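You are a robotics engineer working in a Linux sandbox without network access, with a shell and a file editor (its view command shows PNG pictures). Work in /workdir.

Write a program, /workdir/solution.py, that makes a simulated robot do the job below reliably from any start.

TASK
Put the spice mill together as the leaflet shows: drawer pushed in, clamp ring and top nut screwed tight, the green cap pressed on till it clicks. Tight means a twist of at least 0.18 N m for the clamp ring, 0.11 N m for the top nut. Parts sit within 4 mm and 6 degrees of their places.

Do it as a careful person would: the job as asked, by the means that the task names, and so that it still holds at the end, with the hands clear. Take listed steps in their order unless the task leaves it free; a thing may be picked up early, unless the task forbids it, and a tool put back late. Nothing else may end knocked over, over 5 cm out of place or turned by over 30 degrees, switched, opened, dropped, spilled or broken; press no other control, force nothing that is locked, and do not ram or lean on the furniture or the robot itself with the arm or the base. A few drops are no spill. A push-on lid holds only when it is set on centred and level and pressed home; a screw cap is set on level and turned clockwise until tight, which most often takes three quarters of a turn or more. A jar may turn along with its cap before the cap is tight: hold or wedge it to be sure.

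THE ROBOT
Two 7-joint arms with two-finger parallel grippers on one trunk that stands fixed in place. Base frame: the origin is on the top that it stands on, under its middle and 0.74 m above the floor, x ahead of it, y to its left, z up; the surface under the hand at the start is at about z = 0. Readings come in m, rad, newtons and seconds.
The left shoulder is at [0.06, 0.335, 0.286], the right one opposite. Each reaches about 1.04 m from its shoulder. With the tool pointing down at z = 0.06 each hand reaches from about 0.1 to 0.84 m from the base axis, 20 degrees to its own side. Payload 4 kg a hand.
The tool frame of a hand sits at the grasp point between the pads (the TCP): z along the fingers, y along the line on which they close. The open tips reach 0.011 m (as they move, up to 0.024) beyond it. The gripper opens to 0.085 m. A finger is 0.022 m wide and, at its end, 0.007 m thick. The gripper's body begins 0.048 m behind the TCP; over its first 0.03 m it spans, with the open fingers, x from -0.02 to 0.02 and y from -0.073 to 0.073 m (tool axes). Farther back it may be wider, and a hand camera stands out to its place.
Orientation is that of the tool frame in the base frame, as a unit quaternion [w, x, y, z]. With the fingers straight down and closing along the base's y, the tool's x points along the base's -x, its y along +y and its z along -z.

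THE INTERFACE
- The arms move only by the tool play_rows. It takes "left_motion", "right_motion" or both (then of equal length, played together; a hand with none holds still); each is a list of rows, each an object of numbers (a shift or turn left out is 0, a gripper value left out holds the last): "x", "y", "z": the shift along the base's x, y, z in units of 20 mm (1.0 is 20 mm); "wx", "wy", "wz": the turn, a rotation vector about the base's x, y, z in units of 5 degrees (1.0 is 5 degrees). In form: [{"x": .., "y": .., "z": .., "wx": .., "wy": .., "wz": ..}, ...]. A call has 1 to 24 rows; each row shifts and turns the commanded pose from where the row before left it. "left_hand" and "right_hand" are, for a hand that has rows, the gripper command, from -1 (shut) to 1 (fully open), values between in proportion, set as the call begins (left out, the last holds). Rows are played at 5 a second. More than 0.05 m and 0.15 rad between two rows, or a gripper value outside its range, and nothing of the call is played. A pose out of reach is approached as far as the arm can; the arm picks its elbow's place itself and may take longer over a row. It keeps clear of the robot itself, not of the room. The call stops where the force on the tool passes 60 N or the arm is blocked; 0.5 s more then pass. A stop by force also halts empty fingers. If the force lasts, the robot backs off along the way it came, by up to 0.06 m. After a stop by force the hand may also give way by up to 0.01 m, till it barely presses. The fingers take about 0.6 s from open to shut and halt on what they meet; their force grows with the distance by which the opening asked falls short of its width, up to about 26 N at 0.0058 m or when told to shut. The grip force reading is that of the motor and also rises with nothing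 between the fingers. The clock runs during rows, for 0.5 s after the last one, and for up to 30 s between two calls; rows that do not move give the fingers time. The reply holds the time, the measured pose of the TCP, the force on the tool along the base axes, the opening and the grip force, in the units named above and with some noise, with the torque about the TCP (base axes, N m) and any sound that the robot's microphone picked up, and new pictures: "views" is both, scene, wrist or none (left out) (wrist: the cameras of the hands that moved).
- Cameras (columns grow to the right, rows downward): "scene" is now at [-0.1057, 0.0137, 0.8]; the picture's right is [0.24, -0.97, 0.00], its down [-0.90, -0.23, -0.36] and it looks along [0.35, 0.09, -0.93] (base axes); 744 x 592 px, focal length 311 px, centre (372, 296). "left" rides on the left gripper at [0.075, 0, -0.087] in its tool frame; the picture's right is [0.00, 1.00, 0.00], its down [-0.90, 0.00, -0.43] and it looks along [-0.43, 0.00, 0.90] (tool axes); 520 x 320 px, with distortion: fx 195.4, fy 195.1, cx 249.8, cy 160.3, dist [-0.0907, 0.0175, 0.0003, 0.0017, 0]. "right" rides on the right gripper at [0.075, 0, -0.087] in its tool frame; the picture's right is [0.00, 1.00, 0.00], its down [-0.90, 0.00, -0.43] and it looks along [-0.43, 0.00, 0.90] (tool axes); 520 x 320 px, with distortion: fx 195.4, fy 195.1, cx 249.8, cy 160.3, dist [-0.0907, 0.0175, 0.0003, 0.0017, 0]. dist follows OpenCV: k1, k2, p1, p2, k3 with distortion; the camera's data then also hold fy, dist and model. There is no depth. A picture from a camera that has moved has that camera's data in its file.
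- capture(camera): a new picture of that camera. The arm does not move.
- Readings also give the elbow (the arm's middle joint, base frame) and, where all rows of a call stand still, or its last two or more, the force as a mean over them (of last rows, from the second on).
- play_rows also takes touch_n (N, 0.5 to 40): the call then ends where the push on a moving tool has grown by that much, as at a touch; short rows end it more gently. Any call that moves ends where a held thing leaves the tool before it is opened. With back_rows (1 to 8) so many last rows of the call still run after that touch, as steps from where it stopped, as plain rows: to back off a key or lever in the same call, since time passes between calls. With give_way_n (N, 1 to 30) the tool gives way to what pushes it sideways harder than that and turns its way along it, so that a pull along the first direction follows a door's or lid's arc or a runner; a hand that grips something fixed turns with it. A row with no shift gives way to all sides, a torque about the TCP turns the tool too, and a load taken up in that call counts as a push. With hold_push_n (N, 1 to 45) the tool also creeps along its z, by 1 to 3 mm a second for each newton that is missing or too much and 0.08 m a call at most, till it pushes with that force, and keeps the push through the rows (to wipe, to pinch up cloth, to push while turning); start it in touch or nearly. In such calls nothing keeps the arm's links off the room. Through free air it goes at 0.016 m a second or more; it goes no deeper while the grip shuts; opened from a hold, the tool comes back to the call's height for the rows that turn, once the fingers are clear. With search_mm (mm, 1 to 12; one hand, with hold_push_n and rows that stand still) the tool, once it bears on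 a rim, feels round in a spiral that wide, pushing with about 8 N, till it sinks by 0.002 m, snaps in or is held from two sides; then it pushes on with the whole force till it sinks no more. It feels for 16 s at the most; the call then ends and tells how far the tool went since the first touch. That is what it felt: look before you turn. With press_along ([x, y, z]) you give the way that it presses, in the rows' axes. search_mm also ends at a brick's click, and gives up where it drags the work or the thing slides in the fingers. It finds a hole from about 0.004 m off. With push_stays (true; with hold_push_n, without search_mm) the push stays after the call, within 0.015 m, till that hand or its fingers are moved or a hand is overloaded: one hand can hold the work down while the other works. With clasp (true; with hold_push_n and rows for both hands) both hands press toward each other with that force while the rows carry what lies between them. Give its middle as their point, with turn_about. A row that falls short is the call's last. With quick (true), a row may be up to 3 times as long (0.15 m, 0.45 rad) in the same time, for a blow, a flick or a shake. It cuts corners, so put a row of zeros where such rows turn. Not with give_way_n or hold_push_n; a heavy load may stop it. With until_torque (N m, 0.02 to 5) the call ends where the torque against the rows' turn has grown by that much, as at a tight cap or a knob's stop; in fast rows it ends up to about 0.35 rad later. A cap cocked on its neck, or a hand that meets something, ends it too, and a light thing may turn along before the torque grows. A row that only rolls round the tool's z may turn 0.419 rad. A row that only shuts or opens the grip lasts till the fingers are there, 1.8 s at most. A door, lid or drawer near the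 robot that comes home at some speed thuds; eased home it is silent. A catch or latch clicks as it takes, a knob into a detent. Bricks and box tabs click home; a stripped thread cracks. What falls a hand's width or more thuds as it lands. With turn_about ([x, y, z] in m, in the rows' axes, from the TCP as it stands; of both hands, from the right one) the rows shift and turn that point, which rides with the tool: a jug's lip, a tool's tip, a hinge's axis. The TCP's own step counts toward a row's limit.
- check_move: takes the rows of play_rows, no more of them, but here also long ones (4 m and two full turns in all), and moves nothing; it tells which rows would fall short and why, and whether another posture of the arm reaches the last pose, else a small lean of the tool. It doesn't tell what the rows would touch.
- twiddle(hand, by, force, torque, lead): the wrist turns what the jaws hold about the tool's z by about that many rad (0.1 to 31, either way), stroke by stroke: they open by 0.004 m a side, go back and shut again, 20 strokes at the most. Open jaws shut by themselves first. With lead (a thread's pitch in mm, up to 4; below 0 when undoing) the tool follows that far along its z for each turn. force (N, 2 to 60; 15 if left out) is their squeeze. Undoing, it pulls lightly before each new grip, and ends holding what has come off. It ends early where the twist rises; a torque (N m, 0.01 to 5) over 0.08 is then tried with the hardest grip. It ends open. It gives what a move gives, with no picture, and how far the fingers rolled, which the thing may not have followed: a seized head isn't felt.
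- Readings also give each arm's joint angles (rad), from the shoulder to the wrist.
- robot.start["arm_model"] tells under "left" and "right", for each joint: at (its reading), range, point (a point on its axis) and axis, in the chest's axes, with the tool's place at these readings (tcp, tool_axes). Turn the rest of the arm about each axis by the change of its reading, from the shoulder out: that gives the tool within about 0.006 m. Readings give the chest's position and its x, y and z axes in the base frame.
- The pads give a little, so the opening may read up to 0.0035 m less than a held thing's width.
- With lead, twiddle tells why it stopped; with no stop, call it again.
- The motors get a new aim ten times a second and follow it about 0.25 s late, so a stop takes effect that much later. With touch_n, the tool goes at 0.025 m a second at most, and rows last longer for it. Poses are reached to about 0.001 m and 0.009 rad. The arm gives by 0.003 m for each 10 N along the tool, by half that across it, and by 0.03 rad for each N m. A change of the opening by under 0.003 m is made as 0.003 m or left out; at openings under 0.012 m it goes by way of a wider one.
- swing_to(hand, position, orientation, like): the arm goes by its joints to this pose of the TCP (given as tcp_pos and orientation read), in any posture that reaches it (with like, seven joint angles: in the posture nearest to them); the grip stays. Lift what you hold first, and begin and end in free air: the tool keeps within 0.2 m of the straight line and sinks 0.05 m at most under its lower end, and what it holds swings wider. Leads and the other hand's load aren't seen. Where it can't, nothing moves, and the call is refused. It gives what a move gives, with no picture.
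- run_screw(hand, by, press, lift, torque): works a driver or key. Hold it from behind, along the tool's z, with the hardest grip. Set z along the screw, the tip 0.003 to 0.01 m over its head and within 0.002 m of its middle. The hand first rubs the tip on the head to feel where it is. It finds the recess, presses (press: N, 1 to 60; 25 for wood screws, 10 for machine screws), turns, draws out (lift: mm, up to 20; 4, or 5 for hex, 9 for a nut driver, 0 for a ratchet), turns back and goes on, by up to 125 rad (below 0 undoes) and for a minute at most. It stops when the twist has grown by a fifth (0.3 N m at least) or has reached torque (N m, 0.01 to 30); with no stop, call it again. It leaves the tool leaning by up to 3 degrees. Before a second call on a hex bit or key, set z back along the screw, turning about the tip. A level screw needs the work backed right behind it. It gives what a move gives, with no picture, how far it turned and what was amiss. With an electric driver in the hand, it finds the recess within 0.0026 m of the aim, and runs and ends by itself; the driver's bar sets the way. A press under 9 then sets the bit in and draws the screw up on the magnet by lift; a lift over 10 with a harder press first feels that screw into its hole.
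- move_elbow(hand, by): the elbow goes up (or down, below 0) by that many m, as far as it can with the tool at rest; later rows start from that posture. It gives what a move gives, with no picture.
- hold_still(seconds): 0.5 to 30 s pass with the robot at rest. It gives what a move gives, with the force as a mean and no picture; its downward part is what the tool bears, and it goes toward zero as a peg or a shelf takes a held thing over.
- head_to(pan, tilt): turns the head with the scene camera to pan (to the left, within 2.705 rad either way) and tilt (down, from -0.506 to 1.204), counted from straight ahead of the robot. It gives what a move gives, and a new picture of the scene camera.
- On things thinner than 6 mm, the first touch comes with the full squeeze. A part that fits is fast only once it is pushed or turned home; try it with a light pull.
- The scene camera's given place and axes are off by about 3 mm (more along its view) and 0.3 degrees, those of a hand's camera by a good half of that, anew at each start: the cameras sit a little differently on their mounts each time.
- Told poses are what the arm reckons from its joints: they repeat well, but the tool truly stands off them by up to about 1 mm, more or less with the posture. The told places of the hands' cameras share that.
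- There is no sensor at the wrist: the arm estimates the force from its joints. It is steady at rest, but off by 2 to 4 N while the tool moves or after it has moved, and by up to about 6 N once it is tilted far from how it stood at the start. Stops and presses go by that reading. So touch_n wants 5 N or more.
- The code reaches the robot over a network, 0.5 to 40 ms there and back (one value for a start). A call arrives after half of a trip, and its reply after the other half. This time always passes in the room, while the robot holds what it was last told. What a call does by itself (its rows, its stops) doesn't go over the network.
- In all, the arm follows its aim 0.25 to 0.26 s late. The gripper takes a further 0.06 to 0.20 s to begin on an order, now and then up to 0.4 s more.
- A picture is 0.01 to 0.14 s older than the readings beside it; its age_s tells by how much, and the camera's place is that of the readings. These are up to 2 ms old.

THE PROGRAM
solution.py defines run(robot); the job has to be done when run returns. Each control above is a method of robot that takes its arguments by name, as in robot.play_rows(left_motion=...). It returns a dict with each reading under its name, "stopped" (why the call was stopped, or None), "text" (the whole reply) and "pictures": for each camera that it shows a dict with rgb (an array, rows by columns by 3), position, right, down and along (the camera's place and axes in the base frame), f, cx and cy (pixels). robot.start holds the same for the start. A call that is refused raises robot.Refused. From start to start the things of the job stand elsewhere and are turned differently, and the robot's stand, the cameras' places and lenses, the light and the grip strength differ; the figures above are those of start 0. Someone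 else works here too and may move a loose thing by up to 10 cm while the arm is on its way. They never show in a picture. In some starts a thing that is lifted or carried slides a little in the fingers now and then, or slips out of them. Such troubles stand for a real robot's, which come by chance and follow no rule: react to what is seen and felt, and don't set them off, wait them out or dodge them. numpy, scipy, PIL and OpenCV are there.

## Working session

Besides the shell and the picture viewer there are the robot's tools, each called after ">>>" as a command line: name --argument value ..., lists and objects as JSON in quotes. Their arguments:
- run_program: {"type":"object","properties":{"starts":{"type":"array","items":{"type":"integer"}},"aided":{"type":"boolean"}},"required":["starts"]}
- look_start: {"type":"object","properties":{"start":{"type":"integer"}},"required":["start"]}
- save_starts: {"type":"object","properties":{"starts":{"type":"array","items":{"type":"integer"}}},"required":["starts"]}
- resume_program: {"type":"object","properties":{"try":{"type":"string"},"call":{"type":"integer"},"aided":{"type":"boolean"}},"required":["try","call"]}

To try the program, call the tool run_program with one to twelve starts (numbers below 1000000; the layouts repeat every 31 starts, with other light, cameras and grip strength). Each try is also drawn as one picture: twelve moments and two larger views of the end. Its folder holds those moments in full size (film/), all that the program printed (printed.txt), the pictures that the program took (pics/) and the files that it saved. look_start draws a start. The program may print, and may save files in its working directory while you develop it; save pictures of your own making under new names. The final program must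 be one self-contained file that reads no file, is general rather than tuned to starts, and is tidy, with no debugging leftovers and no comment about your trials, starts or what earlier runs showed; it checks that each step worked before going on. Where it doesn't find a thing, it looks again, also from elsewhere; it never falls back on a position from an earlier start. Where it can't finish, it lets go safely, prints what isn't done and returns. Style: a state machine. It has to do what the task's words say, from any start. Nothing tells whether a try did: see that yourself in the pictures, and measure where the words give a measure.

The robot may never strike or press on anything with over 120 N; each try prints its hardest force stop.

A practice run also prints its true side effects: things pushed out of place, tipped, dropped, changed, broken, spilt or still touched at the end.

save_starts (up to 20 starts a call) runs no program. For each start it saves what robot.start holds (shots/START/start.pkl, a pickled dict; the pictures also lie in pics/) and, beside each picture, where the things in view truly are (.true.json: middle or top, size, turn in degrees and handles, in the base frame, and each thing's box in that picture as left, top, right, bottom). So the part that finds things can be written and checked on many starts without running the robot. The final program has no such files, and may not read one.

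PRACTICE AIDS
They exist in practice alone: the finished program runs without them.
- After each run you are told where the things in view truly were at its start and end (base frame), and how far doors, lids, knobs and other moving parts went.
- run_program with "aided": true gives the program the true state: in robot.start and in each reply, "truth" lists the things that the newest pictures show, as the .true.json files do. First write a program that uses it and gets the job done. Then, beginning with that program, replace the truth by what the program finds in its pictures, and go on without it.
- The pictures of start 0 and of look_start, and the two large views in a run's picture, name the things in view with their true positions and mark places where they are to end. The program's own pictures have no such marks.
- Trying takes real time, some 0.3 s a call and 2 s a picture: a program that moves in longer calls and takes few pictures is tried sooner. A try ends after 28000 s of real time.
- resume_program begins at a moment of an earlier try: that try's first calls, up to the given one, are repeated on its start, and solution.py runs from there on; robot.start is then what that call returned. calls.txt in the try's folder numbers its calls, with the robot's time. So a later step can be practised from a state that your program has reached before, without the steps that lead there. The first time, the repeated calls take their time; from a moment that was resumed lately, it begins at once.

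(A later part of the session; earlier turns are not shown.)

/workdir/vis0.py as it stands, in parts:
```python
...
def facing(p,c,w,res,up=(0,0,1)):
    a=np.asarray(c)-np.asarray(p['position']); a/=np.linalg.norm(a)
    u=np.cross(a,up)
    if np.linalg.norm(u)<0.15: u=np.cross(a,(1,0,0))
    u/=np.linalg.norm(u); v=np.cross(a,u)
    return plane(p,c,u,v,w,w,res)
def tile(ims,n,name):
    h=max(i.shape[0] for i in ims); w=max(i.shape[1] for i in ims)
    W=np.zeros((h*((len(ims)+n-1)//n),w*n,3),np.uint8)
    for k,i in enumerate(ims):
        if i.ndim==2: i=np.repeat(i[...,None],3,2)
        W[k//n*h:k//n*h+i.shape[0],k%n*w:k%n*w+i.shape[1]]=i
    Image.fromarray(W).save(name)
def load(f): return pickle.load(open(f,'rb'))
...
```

>>> run_program --starts '[11,7,0]' --aided true

```text
start 11: the program ran to its end; ended at 94 s after 34 calls; force stops 0; side effects: none; picture: runs/007_start11/film.png
truly, at the start (base frame, m): spice mill box middle [0.307, 0.215, 0.053], turned 9.0 degrees; mill drawer middle [0.319, 0.487, 0.032], turned 88.0 degrees; burr ring middle [0.348, 0.397, 0.023], turned 104.0 degrees; mill spindle middle [0.39, 0.32, 0.078], turned -90.0 degrees; mill hopper middle [0.496, 0.044, 0.031], turned -61.0 degrees; hopper lid middle [0.367, -0.217, 0.024], turned 119.0 degrees; thrust washer middle [0.417, 0.254, 0.016], turned 28.0 degrees; mill crank middle [0.231, -0.016, 0.035], turned -65.0 degrees; lock collar middle [0.207, 0.384, 0.016], turned -155.0 degrees; crank knob middle [0.222, -0.227, 0.025], turned -145.0 degrees; clamp ring middle [0.159, 0.152, 0.008], turned 35.0 degrees; top nut middle [0.256, -0.131, 0.021], turned -139.0 degrees; knob cap middle [0.201, -0.12, 0.019], turned 7.0 degrees; spice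 mill leaflet middle [0.58, 0.36, 0.133], turned -90.0 degrees; white work board middle [0.34, 0.17, 0.012], turned -90.0 degrees
truly, at the end (base frame, m): spice mill box middle [0.307, 0.215, 0.053], turned 9.0 degrees; mill drawer middle [0.319, 0.487, 0.032], turned 88.0 degrees; burr ring middle [0.348, 0.397, 0.023], turned 104.0 degrees; mill spindle middle [0.39, 0.32, 0.078], turned -90.0 degrees; mill hopper middle [0.496, 0.044, 0.031], turned -61.0 degrees; hopper lid middle [0.367, -0.217, 0.024], turned 119.0 degrees; thrust washer middle [0.417, 0.254, 0.016], turned 28.0 degrees; mill crank middle [0.231, -0.016, 0.035], turned -65.0 degrees; lock collar middle [0.207, 0.384, 0.016], turned -155.0 degrees; crank knob middle [0.222, -0.227, 0.025], turned -145.0 degrees; clamp ring middle [0.159, 0.152, 0.008], turned 35.0 degrees; top nut middle [0.256, -0.131, 0.021], turned -139.0 degrees; knob cap middle [0.201, -0.12, 0.019], turned 7.0 degrees; white work board middle [0.34, 0.17, 0.012], turned -90.0 degrees; spice mill leaflet middle [0.58, 0.36, 0.133], turned -90.0 degrees; checked towel middle [0.325, 0.72, 0.024], its own corners [[0.222, 0.807, 0.005], [0.299, 0.727, 0.001], [0.443, 0.728, 0.001], [0.359, 0.612, 0.002]], 16% lying open
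right [-0.15 -0.17 -0.05  1.87 -0.01  1.44  1.67] 0.0
left [ 0.51 -0.01 -0.02  1.91 -0.15  1.13 -2.2 ] 0.0
box0 t 19.2 [0.3208, 0.1266, 0.1251] [0.066, 0.647, 0.757, -0.057] F [-0.7, -1.7, 0.7] M [0.35, 0.0, 0.11] op 0.0852 0.0 q [0.272, 0.304, -0.318, 2.255, -0.079, 0.482, -2.231]
left [-0.15 -0.08  0.16  1.96  0.01  1.26 -1.24] 0.0
dr0 t 26.1 [0.3167, 0.4122, 0.0953] [-0.002, 0.721, 0.693, -0.001] F [1.0, 0.4, 1.5] M [-0.1, 0.19, 0.12] op 0.0852 0.0 q [-0.204, 0.312, 0.131, 2.368, -0.084, 0.468, -1.126]
left [-0.7   0.23  0.17  1.68 -0.25  1.52 -0.61] 0.0
dr1 t 31.9 [0.3203, 0.5152, 0.1291] [0.122, 0.709, 0.683, -0.126] F [-1.1, -0.7, -1.5] M [-0.07, -0.21, 0.07] op 0.0852 0.1 q [-0.714, 0.473, 0.171, 1.976, -0.344, 1.012, -0.428]
left [ 0.17  0.08  0.15  1.84 -0.27  1.1  -2.  ] 0.0
sp0 t 39.5 [0.4289, 0.2521, 0.1675] [0.113, 0.497, 0.858, -0.069] F [-0.3, -0.1, -0.5] M [0.0, -0.05, -0.01] op 0.0852 0.1 q [0.112, 0.265, 0.113, 2.107, -0.421, 0.684, -1.778]
left [-0.43 -0.1   0.03  1.82  0.    1.43  2.03] 0.0
right [ 0.87  0.34  0.01  1.61 -0.51  0.91 -2.01] 0.0
box1 t 66.1 [0.3174, 0.1505, 0.1147] [-0.171, 0.731, -0.631, -0.196] F [-0.7, -0.3, -1.7] M [0.13, 0.12, -0.07] op 0.0852 0.0 q [0.733, 0.616, -0.185, 1.881, -0.789, 0.401, -1.592]
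right [ 0.97  0.46  0.01  1.52 -0.72  0.75 -1.94] 0.0
box2 t 70.5 [0.3001, 0.2584, 0.1278] [-0.223, 0.715, -0.609, -0.262] F [-0.9, -0.6, -1.0] M [0.15, -0.06, 0.02] op 0.0852 0.0 q [0.766, 0.738, -0.302, 1.726, -1.009, 0.33, -1.44]
right [ 0.91  0.13 -0.13  1.81 -0.32  1.03 -2.03] 0.0
cr0 t 75.8 [0.1939, 0.0622, 0.0473] [-0.092, 0.831, -0.529, -0.147] F [-0.1, 0.5, -3.5] M [0.16, 0.11, 0.18] op 0.0852 0.1 q [0.787, 0.634, -0.323, 2.178, -0.564, 0.188, -1.62]
right [-0.18 -0.08 -1.44  2.08  0.56  0.72  1.95] 0.0
cr1 t 92.2 [0.2695, 0.0019, 0.0541] [0.295, -0.205, 0.931, 0.061] F [-0.7, -1.6, 0.2] M [0.2, 0.01, 0.04] op 0.0852 0.0 q [-1.26, -0.784, -2.335, 2.447, 0.178, -0.316, 2.039]
99.89647102355957 94.3

start 7: the program ran to its end; ended at 74 s after 30 calls; force stops 0; side effects: none; picture: runs/007_start7/film.png
truly, at the start (base frame, m): spice mill box middle [0.308, 0.111, 0.053], turned -144.0 degrees; mill drawer middle [0.246, 0.526, 0.032], turned -59.0 degrees; burr ring middle [0.27, 0.39, 0.023], turned -90.0 degrees; mill spindle middle [0.39, 0.32, 0.078], turned -90.0 degrees; mill hopper middle [0.467, -0.034, 0.035], turned -176.0 degrees; hopper lid middle [0.365, -0.198, 0.024], turned -90.0 degrees; thrust washer middle [0.455, 0.321, 0.016], turned 176.0 degrees; mill crank middle [0.168, -0.042, 0.03], turned -177.0 degrees; lock collar middle [0.181, 0.41, 0.004], turned -135.0 degrees; crank knob middle [0.17, -0.122, 0.013], turned -114.0 degrees; clamp ring middle [0.206, 0.293, 0.02], turned -60.0 degrees; top nut middle [0.258, -0.213, 0.021], turned -110.0 degrees; knob cap middle [0.222, -0.158, 0.019], turned 131.0 degrees; spice mill leaflet middle [0.58, 0.36, 0.133], turned -90.0 degrees; white work board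 middle [0.34, 0.17, 0.012], turned -90.0 degrees
truly, at the end (base frame, m): spice mill box middle [0.308, 0.111, 0.053], turned -144.0 degrees; mill drawer middle [0.246, 0.526, 0.032], turned -59.0 degrees; burr ring middle [0.27, 0.39, 0.023], turned -90.0 degrees; mill spindle middle [0.39, 0.32, 0.078], turned -90.0 degrees; mill hopper middle [0.467, -0.034, 0.035], turned -176.0 degrees; hopper lid middle [0.365, -0.198, 0.024], turned -90.0 degrees; thrust washer middle [0.455, 0.321, 0.016], turned 176.0 degrees; mill crank middle [0.168, -0.042, 0.03], turned -177.0 degrees; lock collar middle [0.181, 0.41, 0.004], turned -135.0 degrees; crank knob middle [0.17, -0.122, 0.013], turned -114.0 degrees; clamp ring middle [0.206, 0.293, 0.02], turned -60.0 degrees; top nut middle [0.258, -0.213, 0.021], turned -110.0 degrees; knob cap middle [0.222, -0.158, 0.019], turned 131.0 degrees; yellow t-shirt middle [0.31, -0.397, 0.032], its own corners (two of the hem, then the upper outer ends) [[0.315, -0.476, 0.001], [0.306, -0.404, 0.001], [0.409, -0.348, 0.001], [0.234, -0.452, 0.001]], the middle of its top edge [0.333, -0.313, 0.005], 20% lying open; spice mill leaflet middle [0.58, 0.36, 0.133], turned -90.0 degrees; checked towel middle [0.325, 0.72, 0.024], its own corners [[0.222, 0.807, 0.005], [0.299, 0.727, 0.001], [0.443, 0.728, 0.001], [0.359, 0.612, 0.002]], 16% lying open
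right [-0.15 -0.17 -0.05  1.87 -0.01  1.44  1.67] 0.0
left [-0.43  0.02  0.17  2.08 -0.92  1.29 -1.11] 0.0
sp1 t 9.8 [0.4129, 0.2803, 0.142] [0.369, 0.453, 0.783, -0.211] F [0.8, 2.0, 1.8] M [0.33, -0.08, -0.17] op 0.0853 0.1 q [-0.316, 0.553, 0.368, 2.407, -1.365, 1.098, -0.209]
left [-0.3   0.11  0.14  1.9  -0.78  1.43 -1.08] 0.0
sp2 t 14.5 [0.4026, 0.2498, 0.161] [0.292, 0.595, 0.707, -0.248] F [1.2, 1.2, 1.4] M [0.33, 0.24, -0.07] op 0.0853 0.0 q [-0.323, 0.473, 0.127, 2.201, -0.993, 1.038, -0.518]
left [-0.71 -0.4   0.21  2.23 -0.05  0.98 -2.75] 0.0
dr2 t 23.2 [0.2219, 0.5113, 0.192] [0.166, -0.262, 0.95, 0.045] F [0.9, 0.2, 0.8] M [0.23, 0.18, 0.07] op 0.0853 0.0 q [-0.922, -0.202, 0.117, 2.525, -0.283, 0.529, -2.417]
left [-0.43 -0.1   0.03  1.82  0.    1.43  2.03] 0.0
right [ 0.31  0.16  0.06  1.91 -0.7   0.84 -1.75] 0.0
ho0 t 50.8 [0.4526, -0.0744, 0.0784] [0.245, -0.546, 0.782, 0.173] F [2.7, -1.9, -0.1] M [0.11, 0.25, 0.53] op 0.0853 0.0 q [0.082, 0.634, -0.239, 2.192, -1.665, 0.354, -0.567]
right [ 0.71  0.6   0.06  1.06 -0.08  1.42 -2.57] 0.0
ho1 t 57.9 [0.495, 0.0435, 0.0853] [0.036, -0.575, 0.817, 0.026] F [2.3, -1.6, 0.2] M [0.18, 0.32, 0.26] op 0.0853 0.0 q [0.724, 0.787, 0.077, 1.429, -0.138, 0.855, -2.503]
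right [ 0.07 -0.24 -0.05  2.27 -0.56  0.65 -2.19] 0.0
lid0 t 65.8 [0.3748, -0.1898, 0.1894] [0.282, -0.327, 0.896, 0.102] F [1.0, -0.5, -0.5] M [-0.15, 0.11, 0.32] op 0.0853 0.1 q [-0.314, 0.038, -0.464, 2.531, -1.429, 0.291, -1.243]
right [ 0.52  0.1   0.12  1.81 -0.11  0.98 -2.8 ] 0.0
lid1 t 72.5 [0.4325, -0.1417, 0.0396] [0.122, -0.339, 0.932, 0.045] F [1.7, -1.1, -1.1] M [0.11, 0.16, 0.29] op 0.0853 0.1 q [0.353, 0.595, -0.075, 2.208, -0.36, 0.094, -2.501]
84.60581517219543 74.5

start 0: the program ran to its end; ended at 30 s after 8 calls; force stops 1, the hardest at 60 N; side effects: none; picture: runs/007_start0/film.png
truly, at the start (base frame, m): spice mill box middle [0.162, 0.051, 0.049], turned -30.0 degrees; mill drawer middle [0.386, 0.408, 0.032], turned 101.0 degrees; burr ring middle [0.27, 0.29, 0.023], turned -90.0 degrees; mill spindle middle [0.39, 0.22, 0.078], turned -90.0 degrees; mill hopper middle [0.495, -0.066, 0.031], turned -64.0 degrees; hopper lid middle [0.365, -0.298, 0.024], turned -90.0 degrees; thrust washer middle [0.373, 0.276, 0.016], turned -100.0 degrees; mill crank middle [0.167, -0.216, 0.023], turned -114.0 degrees; lock collar middle [0.322, 0.277, 0.016], turned -84.0 degrees; crank knob middle [0.277, -0.343, 0.025], turned 23.0 degrees; clamp ring middle [0.341, 0.036, 0.02], turned -147.0 degrees; top nut middle [0.293, -0.131, 0.021], turned -63.0 degrees; knob cap middle [0.167, -0.113, 0.007], turned 119.0 degrees; spice mill leaflet middle [0.58, 0.26, 0.133], turned -90.0 degrees; white work board middle [0.34, 0.07, 0.012], turned -90.0 degrees
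truly, at the end (base frame, m): spice mill box middle [0.162, 0.051, 0.049], turned -30.0 degrees; mill drawer middle [0.386, 0.408, 0.032], turned 101.0 degrees; burr ring middle [0.27, 0.29, 0.023], turned -90.0 degrees; mill spindle middle [0.39, 0.22, 0.078], turned -90.0 degrees; mill hopper middle [0.495, -0.066, 0.031], turned -64.0 degrees; hopper lid middle [0.365, -0.298, 0.024], turned -90.0 degrees; thrust washer middle [0.373, 0.276, 0.016], turned -100.0 degrees; mill crank middle [0.167, -0.216, 0.023], turned -114.0 degrees; lock collar middle [0.322, 0.277, 0.016], turned -84.0 degrees; crank knob middle [0.277, -0.343, 0.025], turned 23.0 degrees; clamp ring middle [0.341, 0.036, 0.02], turned -147.0 degrees; top nut middle [0.293, -0.131, 0.021], turned -63.0 degrees; knob cap middle [0.167, -0.113, 0.007], turned 119.0 degrees; spice mill leaflet middle [0.58, 0.26, 0.133], turned -90.0 degrees; white work board middle [0.34, 0.07, 0.012], turned -90.0 degrees
right [ 0.67 -0.37 -0.29  2.33 -0.27  0.57 -2.89] 0.0
cap0 t 18.4 [0.2056, -0.046, 0.2227] [0.259, -0.476, 0.827, 0.148] F [-1.1, -1.9, 2.2] M [0.05, -0.07, -0.04] op 0.0851 0.1 q [0.108, -0.279, -0.775, 2.525, -0.934, 0.328, -2.199]
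right [ 0.7  -0.16 -0.34  2.08 -0.07  0.87 -3.1 ] 0.0
STOP stopped in row 8 (right hand): the force on the tool passed its limit at 60 N (the readings are from after the stop); the commanded pose is now the measured one
cap1 t 27.2 [0.2066, -0.0306, 0.0834] [0.135, -0.491, 0.851, 0.125] F [-1.9, -2.3, 4.0] M [0.22, -0.06, -0.06] op 0.0864 1.5 q [-1.597, -0.461, -2.349, 2.529, -1.759, 0.473, -1.265]
32.70954155921936 30.3
```

```bash
cd /workdir; python3 -c "
from vis0 import *
def f(s,t,c,w): return facing(load(f'runs/007_start{s}/{t}.pkl')[0],c,w,w/400)
ims=[f(11,'box0',[0.307,0.215,0.085],0.08),f(11,'box1',[0.307,0.215,0.05],0.2),f(11,'box2',[0.307,0.215,0.085],0.07),f(11,'dr0',[0.319,0.487,0.032],0.16),
f(11,'dr1',[0.319,0.487,0.032],0.16),f(11,'sp0',[0.39,0.32,0.135],0.04),f(7,'sp1',[0.39,0.32,0.125],0.05),f(7,'sp2',[0.39,0.32,0.128],0.04),
f(11,'cr0',[0.231,-0.016,0.025],0.1),f(11,'cr1',[0.231,-0.016,0.03],0.1),f(7,'ho0',[0.467,-0.034,0.035],0.12),f(7,'ho1',[0.467,-0.034,0.035],0.13),
f(7,'lid0',[0.365,-0.198,0.024],0.11),f(7,'lid1',[0.365,-0.198,0.024],0.11),f(0,'cap1',[0.167,-0.113,0.007],0.04),f(7,'dr2',[0.246,0.526,0.03],0.17)]
tile(ims,4,'pics/c.png'); print('ok')
"
```

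```text
ok
```

View /workdir/pics/c.png

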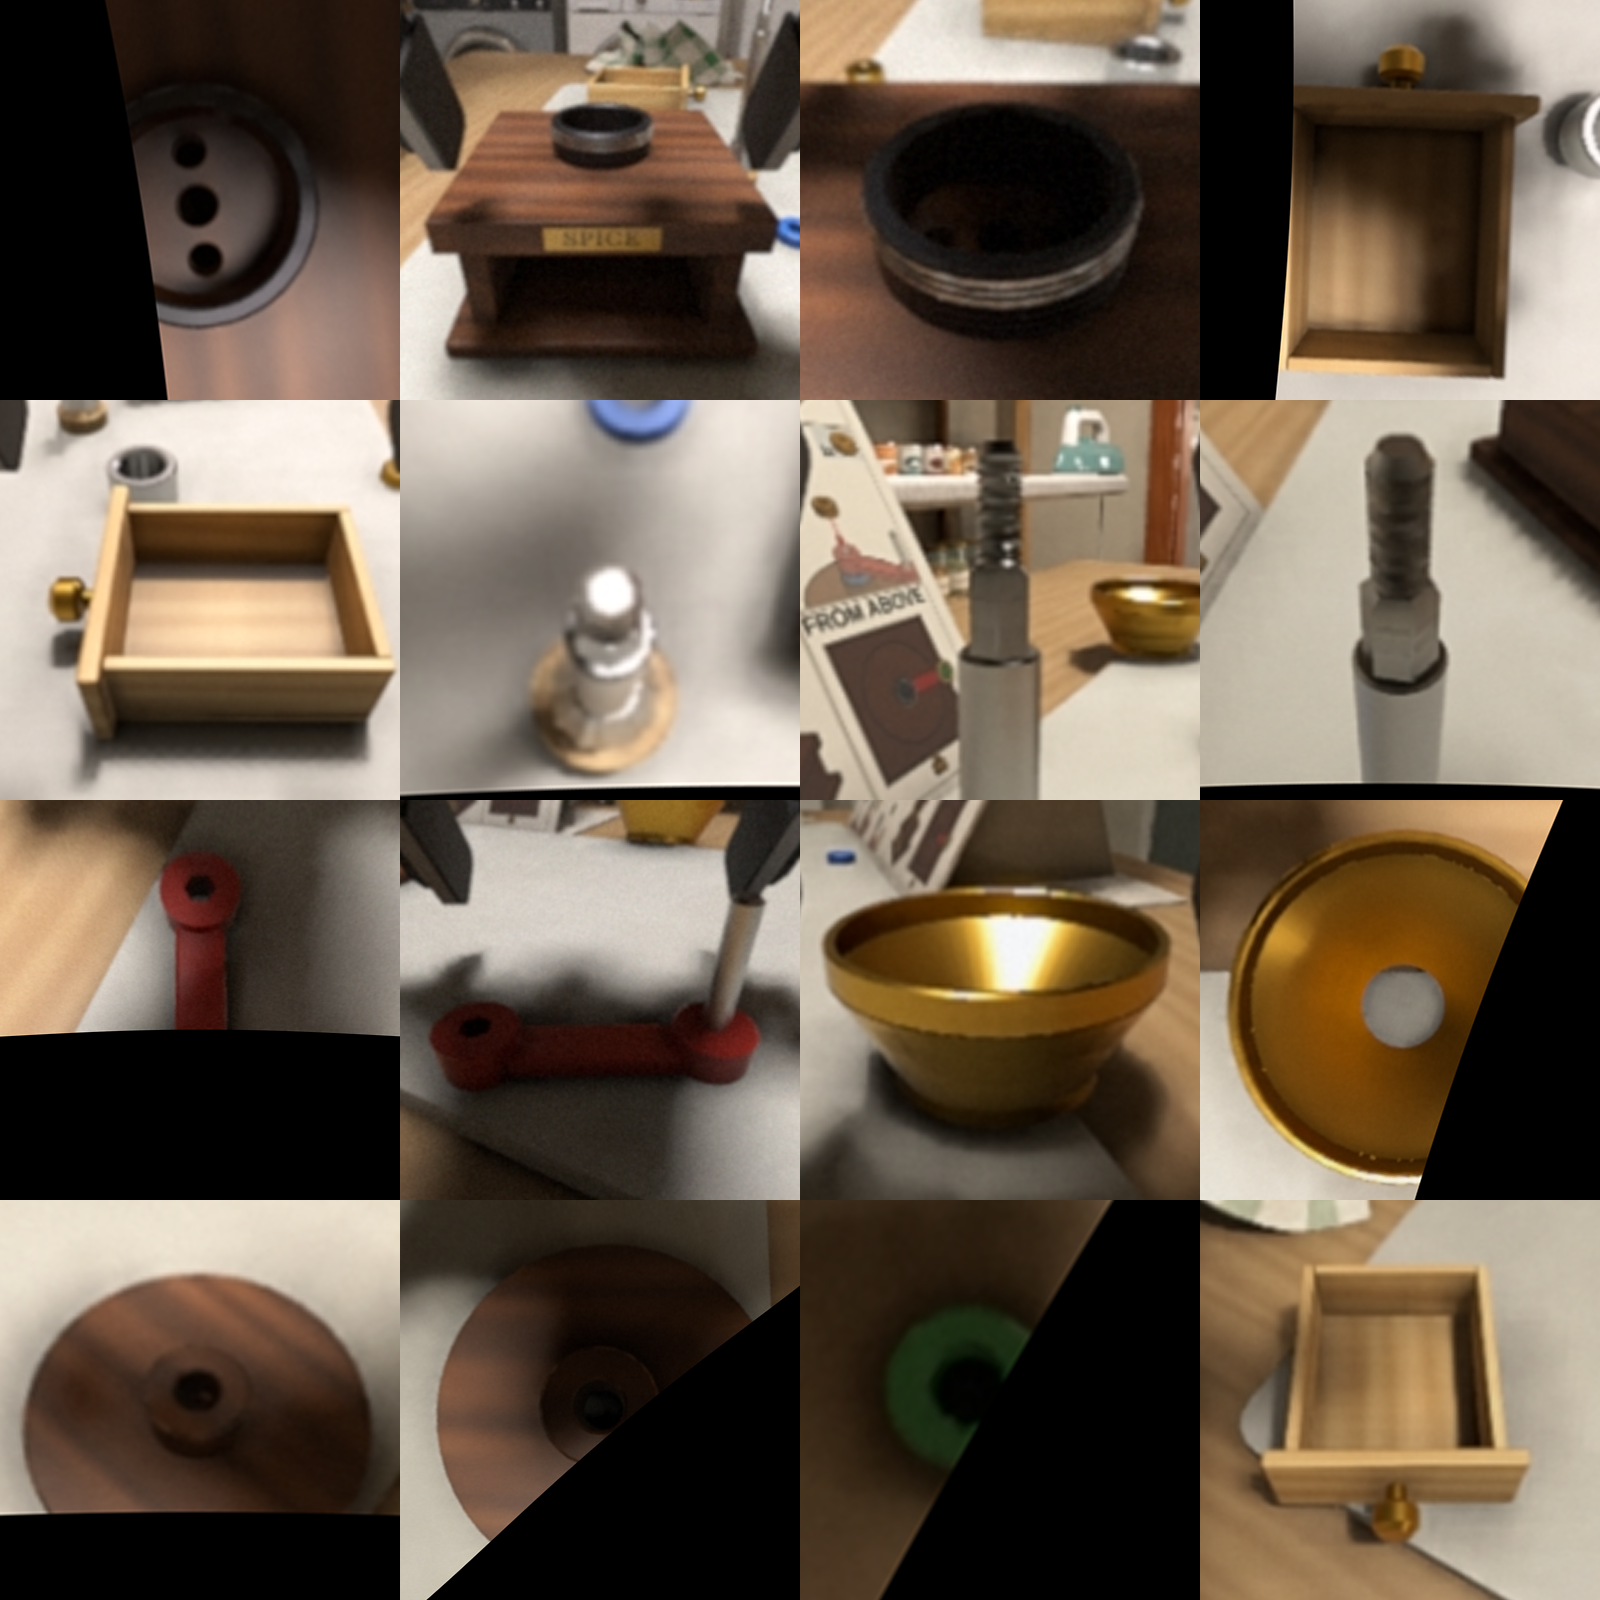

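```bash
cd /workdir
python3 -c "
from vis0 import *
np.set_printoptions(precision=2,suppress=True,linewidth=200)
from scipy.spatial.transform import Rotation as Rot
ims=[]
for s in range(16):
    d=load(f'shots/{s}/start.pkl')
    for h in ['left','right']:
        m=d['arm_model'][h]; R=np.array(m['tool_axes']).T; t=np.array(m['tcp'])+d['chest position']; p=d['pictures'][h]
        Rc=np.c_[p['right'],p['down'],p['along']]; M=R.T@Rc
        a=np.arctan2(.43,.9); N=np.array([[0,1,0],[-np.cos(a),0,-np.sin(a)],[-np.sin(a),0,np.cos(a)]]).T
        if h=='left' or s<3: print(s,h,1e3*R.T@(p['position']-np.array(d[h+'_tcp_pos'])),np.degrees(Rot.from_matrix(N.T@M).as_rotvec()),p['f'],p['fy'],p['cx'],p['cy'],p['dist'],p['rgb'].shape,d[h+'_opening'],d['pictures']['scene']['f'],d['pictures']['scene']['position'])
"
python3 -c "
from vis0 import *
ims=[cv2.resize(np.clip((load(f)[0]['rgb']/255.)**0.6*255,0,255).astype(np.uint8),None,fx=1.5,fy=1.5,interpolation=cv2.INTER_CUBIC) for f in ['runs/007_start7/lid0.pkl','runs/005_start0/washer0.pkl','runs/005_start0/washer1.pkl','runs/006_start11/clamp1.pkl']]
tile(ims,2,'pics/c.png')"
```

```text
0 left [ 75.7   -0.38 -87.7 ] [ 0.01  0.04 -0.06] 195.4 195.1 249.8 160.3 [-0.09  0.02  0.    0.    0.  ] (320, 520, 3) 0.0851 310.8 [-0.11  0.01  0.8 ]
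0 right [ 75.76  -0.35 -86.82] [ 0.03  0.03 -0.06] 195.4 195.1 249.8 160.3 [-0.09  0.02  0.    0.    0.  ] (320, 520, 3) 0.0851 310.8 [-0.11  0.01  0.8 ]
1 left [ 74.57  -0.11 -87.63] [ 0.03 -0.02  0.04] 195.4 195.1 249.8 160.3 [-0.09  0.02  0.    0.    0.  ] (320, 520, 3) 0.0853 359.7 [-0.11 -0.02  0.8 ]
1 right [ 74.26  -0.23 -86.72] [ 0.02 -0.03  0.06] 195.4 195.1 249.8 160.3 [-0.09  0.02  0.    0.    0.  ] (320, 520, 3) 0.0853 359.7 [-0.11 -0.02  0.8 ]
2 left [ 75.41  -0.49 -87.47] [ 0.09 -0.04  0.  ] 195.4 195.1 249.8 160.3 [-0.09  0.02  0.    0.    0.  ] (320, 520, 3) 0.085 344.4 [-0.11  0.02  0.8 ]
2 right [ 75.59  -0.67 -86.5 ] [ 0.08 -0.04  0.02] 195.4 195.1 249.8 160.3 [-0.09  0.02  0.    0.    0.  ] (320, 520, 3) 0.085 344.4 [-0.11  0.02  0.8 ]
3 left [ 74.43  -0.5  -87.47] [0.01 0.01 0.03] 195.4 195.1 249.8 160.3 [-0.09  0.02  0.    0.    0.  ] (320, 520, 3) 0.0851 301.5 [-0.1   0.01  0.81]
4 left [ 74.75   0.34 -87.63] [ 0.02 -0.08 -0.05] 195.4 195.1 249.8 160.3 [-0.09  0.02  0.    0.    0.  ] (320, 520, 3) 0.0853 307.6 [-0.1   0.01  0.81]
5 left [ 75.11   1.04 -87.57] [ 0.06  0.01 -0.08] 195.4 195.1 249.8 160.3 [-0.09  0.02  0.    0.    0.  ] (320, 520, 3) 0.0853 297.1 [-0.11  0.02  0.8 ]
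6 left [ 75.16  -0.95 -87.74] [ 0.04 -0.04  0.05] 195.4 195.1 249.8 160.3 [-0.09  0.02  0.    0.    0.  ] (320, 520, 3) 0.0852 316.6 [-0.1   0.03  0.8 ]
7 left [ 75.8    0.07 -88.1 ] [ 0.13 -0.03  0.01] 195.4 195.1 249.8 160.3 [-0.09  0.02  0.    0.    0.  ] (320, 520, 3) 0.0853 367.9 [-0.11  0.02  0.8 ]
8 left [ 75.69   0.32 -87.81] [0.   0.01 0.01] 195.4 195.1 249.8 160.3 [-0.09  0.02  0.    0.    0.  ] (320, 520, 3) 0.0852 301.8 [-0.1  0.   0.8]
9 left [ 75.75   0.69 -87.55] [ 0.07  0.   -0.03] 195.4 195.1 249.8 160.3 [-0.09  0.02  0.    0.    0.  ] (320, 520, 3) 0.0852 365.7 [-0.1   0.01  0.8 ]
10 left [ 75.47   0.85 -87.96] [-0.   -0.03 -0.05] 195.4 195.1 249.8 160.3 [-0.09  0.02  0.    0.    0.  ] (320, 520, 3) 0.0852 298.8 [-0.1   0.    0.81]
11 left [ 75.46   0.73 -87.74] [-0.04 -0.01  0.07] 195.4 195.1 249.8 160.3 [-0.09  0.02  0.    0.    0.  ] (320, 520, 3) 0.0852 335.1 [-0.1   0.01  0.81]
12 left [ 75.6   -0.61 -87.6 ] [ 0.01 -0.06  0.04] 195.4 195.1 249.8 160.3 [-0.09  0.02  0.    0.    0.  ] (320, 520, 3) 0.0851 297.4 [-0.1  0.   0.8]
13 left [ 75.92   0.48 -87.38] [ 0.06  0.02 -0.02] 195.4 195.1 249.8 160.3 [-0.09  0.02  0.    0.    0.  ] (320, 520, 3) 0.0852 325.1 [-0.1   0.02  0.81]
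14 left [ 75.64  -0.33 -87.94] [-0.    0.04  0.04] 195.4 195.1 249.8 160.3 [-0.09  0.02  0.    0.    0.  ] (320, 520, 3) 0.0852 349.4 [-0.1  -0.    0.81]
15 left [ 75.45  -0.57 -87.85] [0.1  0.05 0.05] 195.4 195.1 249.8 160.3 [-0.09  0.02  0.    0.    0.  ] (320, 520, 3) 0.0851 353.9 [-0.1   0.01  0.8 ]
```

View /workdir/pics/c.png

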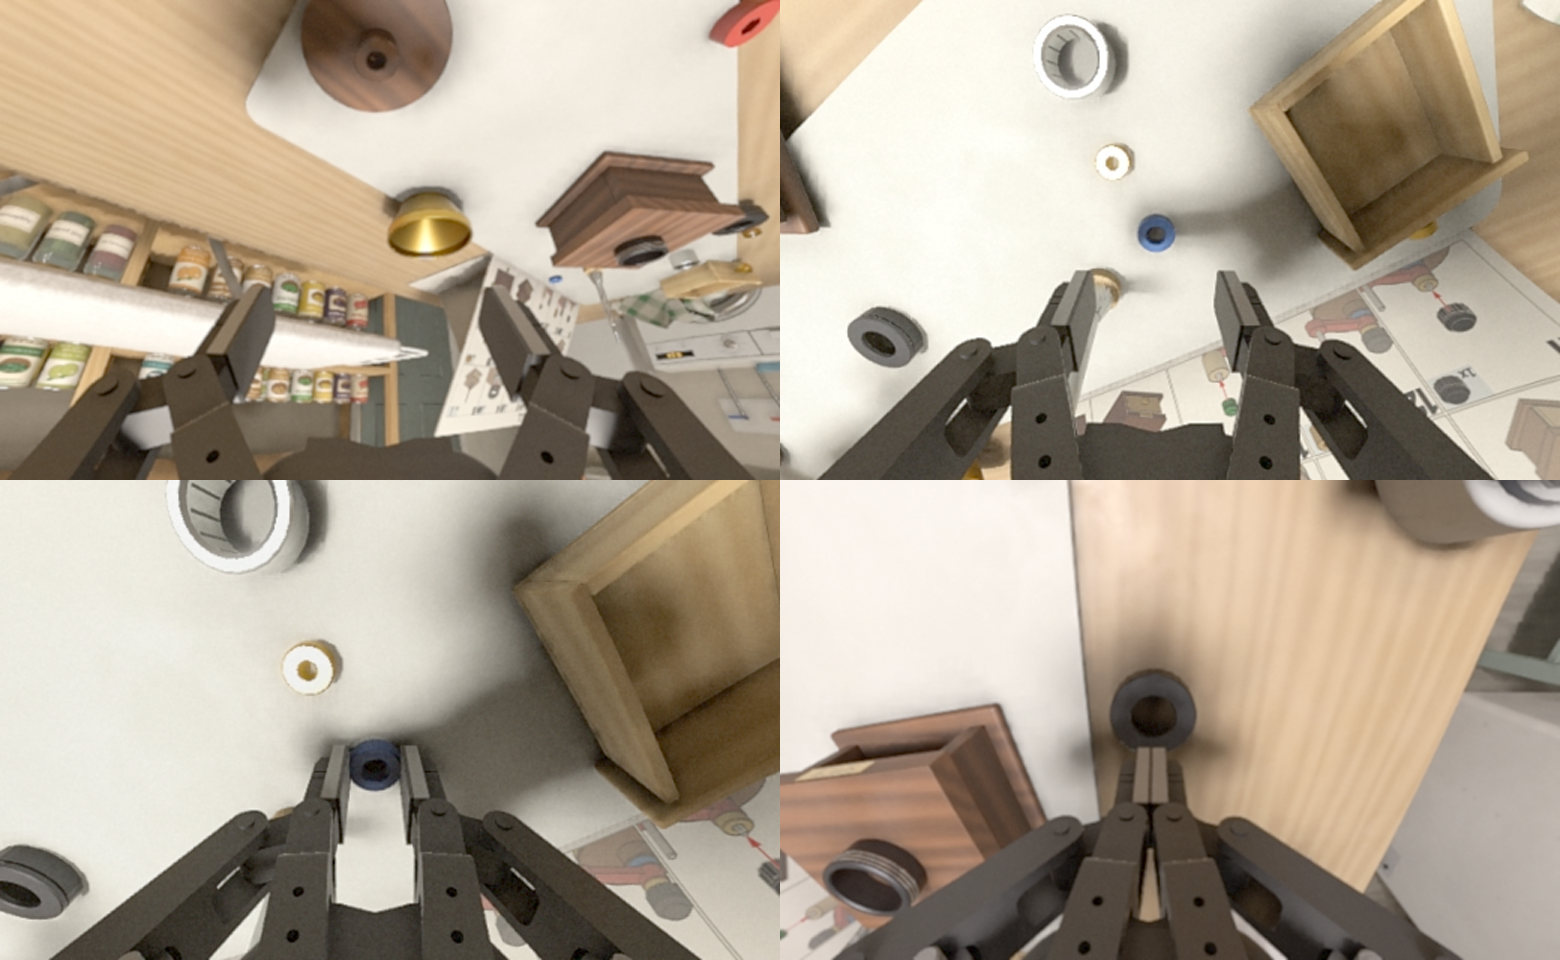

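```bash
cd /workdir; python3 -c "
from vis0 import *
import glob
np.set_printoptions(precision=2,suppress=True,linewidth=200)
from scipy.spatial.transform import Rotation as Rot
def q2R(q): return Rot.from_quat([q[1],q[2],q[3],q[0]]).as_matrix()
a=np.arctan2(.43,.9); N=np.array([[0,1,0],[-np.cos(a),0,-np.sin(a)],[-np.sin(a),0,np.cos(a)]]).T
for f in sorted(glob.glob('runs/007_start11/*.pkl')+glob.glob('runs/006_start11/*[01].pkl')):
    p,o=load(f)
    h=min(['left','right'],key=lambda h:np.linalg.norm(p['position']-o[h+'_tcp_pos']))
    R=q2R(o[h+'_orientation']); Rc=np.c_[p['right'],p['down'],p['along']]; Rt=Rc@N.T
    e=1e3*(p['position']-np.array(o[h+'_tcp_pos'])-Rt@[0.075,0,-0.087])
    print(f[-14:],h,'tool',Rt.T@e,'base',e,np.degrees(Rot.from_matrix(R.T@Rt).as_rotvec()),p['age_s'])
for h in ['left','right']:
    G=[cv2.cvtColor(load(f'shots/{s}/start.pkl')['pictures'][h]['rgb'],cv2.COLOR_RGB2GRAY).astype(np.float32) for s in range(16)]
    ims=[cv2.resize(np.clip((g[180:260,130:200]/255)**.6*255,0,255).astype(np.uint8),None,fx=2.7,fy=2.7,interpolation=cv2.INTER_CUBIC) for g in G]
    for i in ims: i[int(12*2.7),::3]=255; i[::3,int(50*2.7)]=255
    if h=='left': tile(ims,8,'pics/c.png')
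"
```

```text
rt11/burr0.pkl left tool [-0.46 -0.24 -0.62] base [0.24 0.46 0.63] [0.04 0.07 0.01] 0.026
rt11/burr1.pkl left tool [-0.16  0.31 -0.56] base [-0.3   0.16  0.56] [0.02 0.01 0.15] 0.038
t11/clamp0.pkl left tool [-0.63  0.19 -0.52] base [-0.19  0.63  0.52] [ 0.11 -0.01  0.09] 0.043
t11/clamp1.pkl left tool [-0.53 -0.01 -0.42] base [0.01 0.53 0.42] [ 0.15 -0.01 -0.04] 0.022
1/spindle0.pkl left tool [-0.34  0.01 -0.5 ] base [-0.    0.34  0.5 ] [ 0.07  0.07 -0.02] 0.053
1/spindle1.pkl left tool [-0.69  0.18 -0.51] base [-0.19  0.69  0.51] [0.11 0.06 0.05] 0.032
art11/box0.pkl left tool [ 0.72 -0.02 -0.61] base [-0.14  0.8   0.47] [-0.16  0.06  0.04] 0.046
art11/box1.pkl right tool [-0.03  0.18  0.43] base [-0.21  0.22 -0.36] [ 0.09  0.   -0.05] 0.026
art11/box2.pkl right tool [0.21 0.1  0.57] base [-0.13  0.19 -0.57] [ 0.08  0.05 -0.07] 0.033
tart11/cr0.pkl right tool [-0.29 -0.42  0.6 ] base [ 0.18  0.6  -0.47] [0.08 0.07 0.02] 0.051
tart11/cr1.pkl right tool [0.39 0.21 0.05] base [-0.36  0.07 -0.27] [-0.03  0.03  0.01] 0.048
tart11/dr0.pkl left tool [ 0.79 -0.23 -0.6 ] base [-0.19  0.8   0.61] [-0.1   0.08  0.08] 0.045
tart11/dr1.pkl left tool [ 0.7  -0.46 -0.77] base [-0.42  0.94  0.49] [-0.03  0.1   0.07] 0.033
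tart11/sp0.pkl left tool [ 0.51  0.18 -0.53] base [-0.16  0.64  0.38] [-0.13  0.08  0.04] 0.026
```

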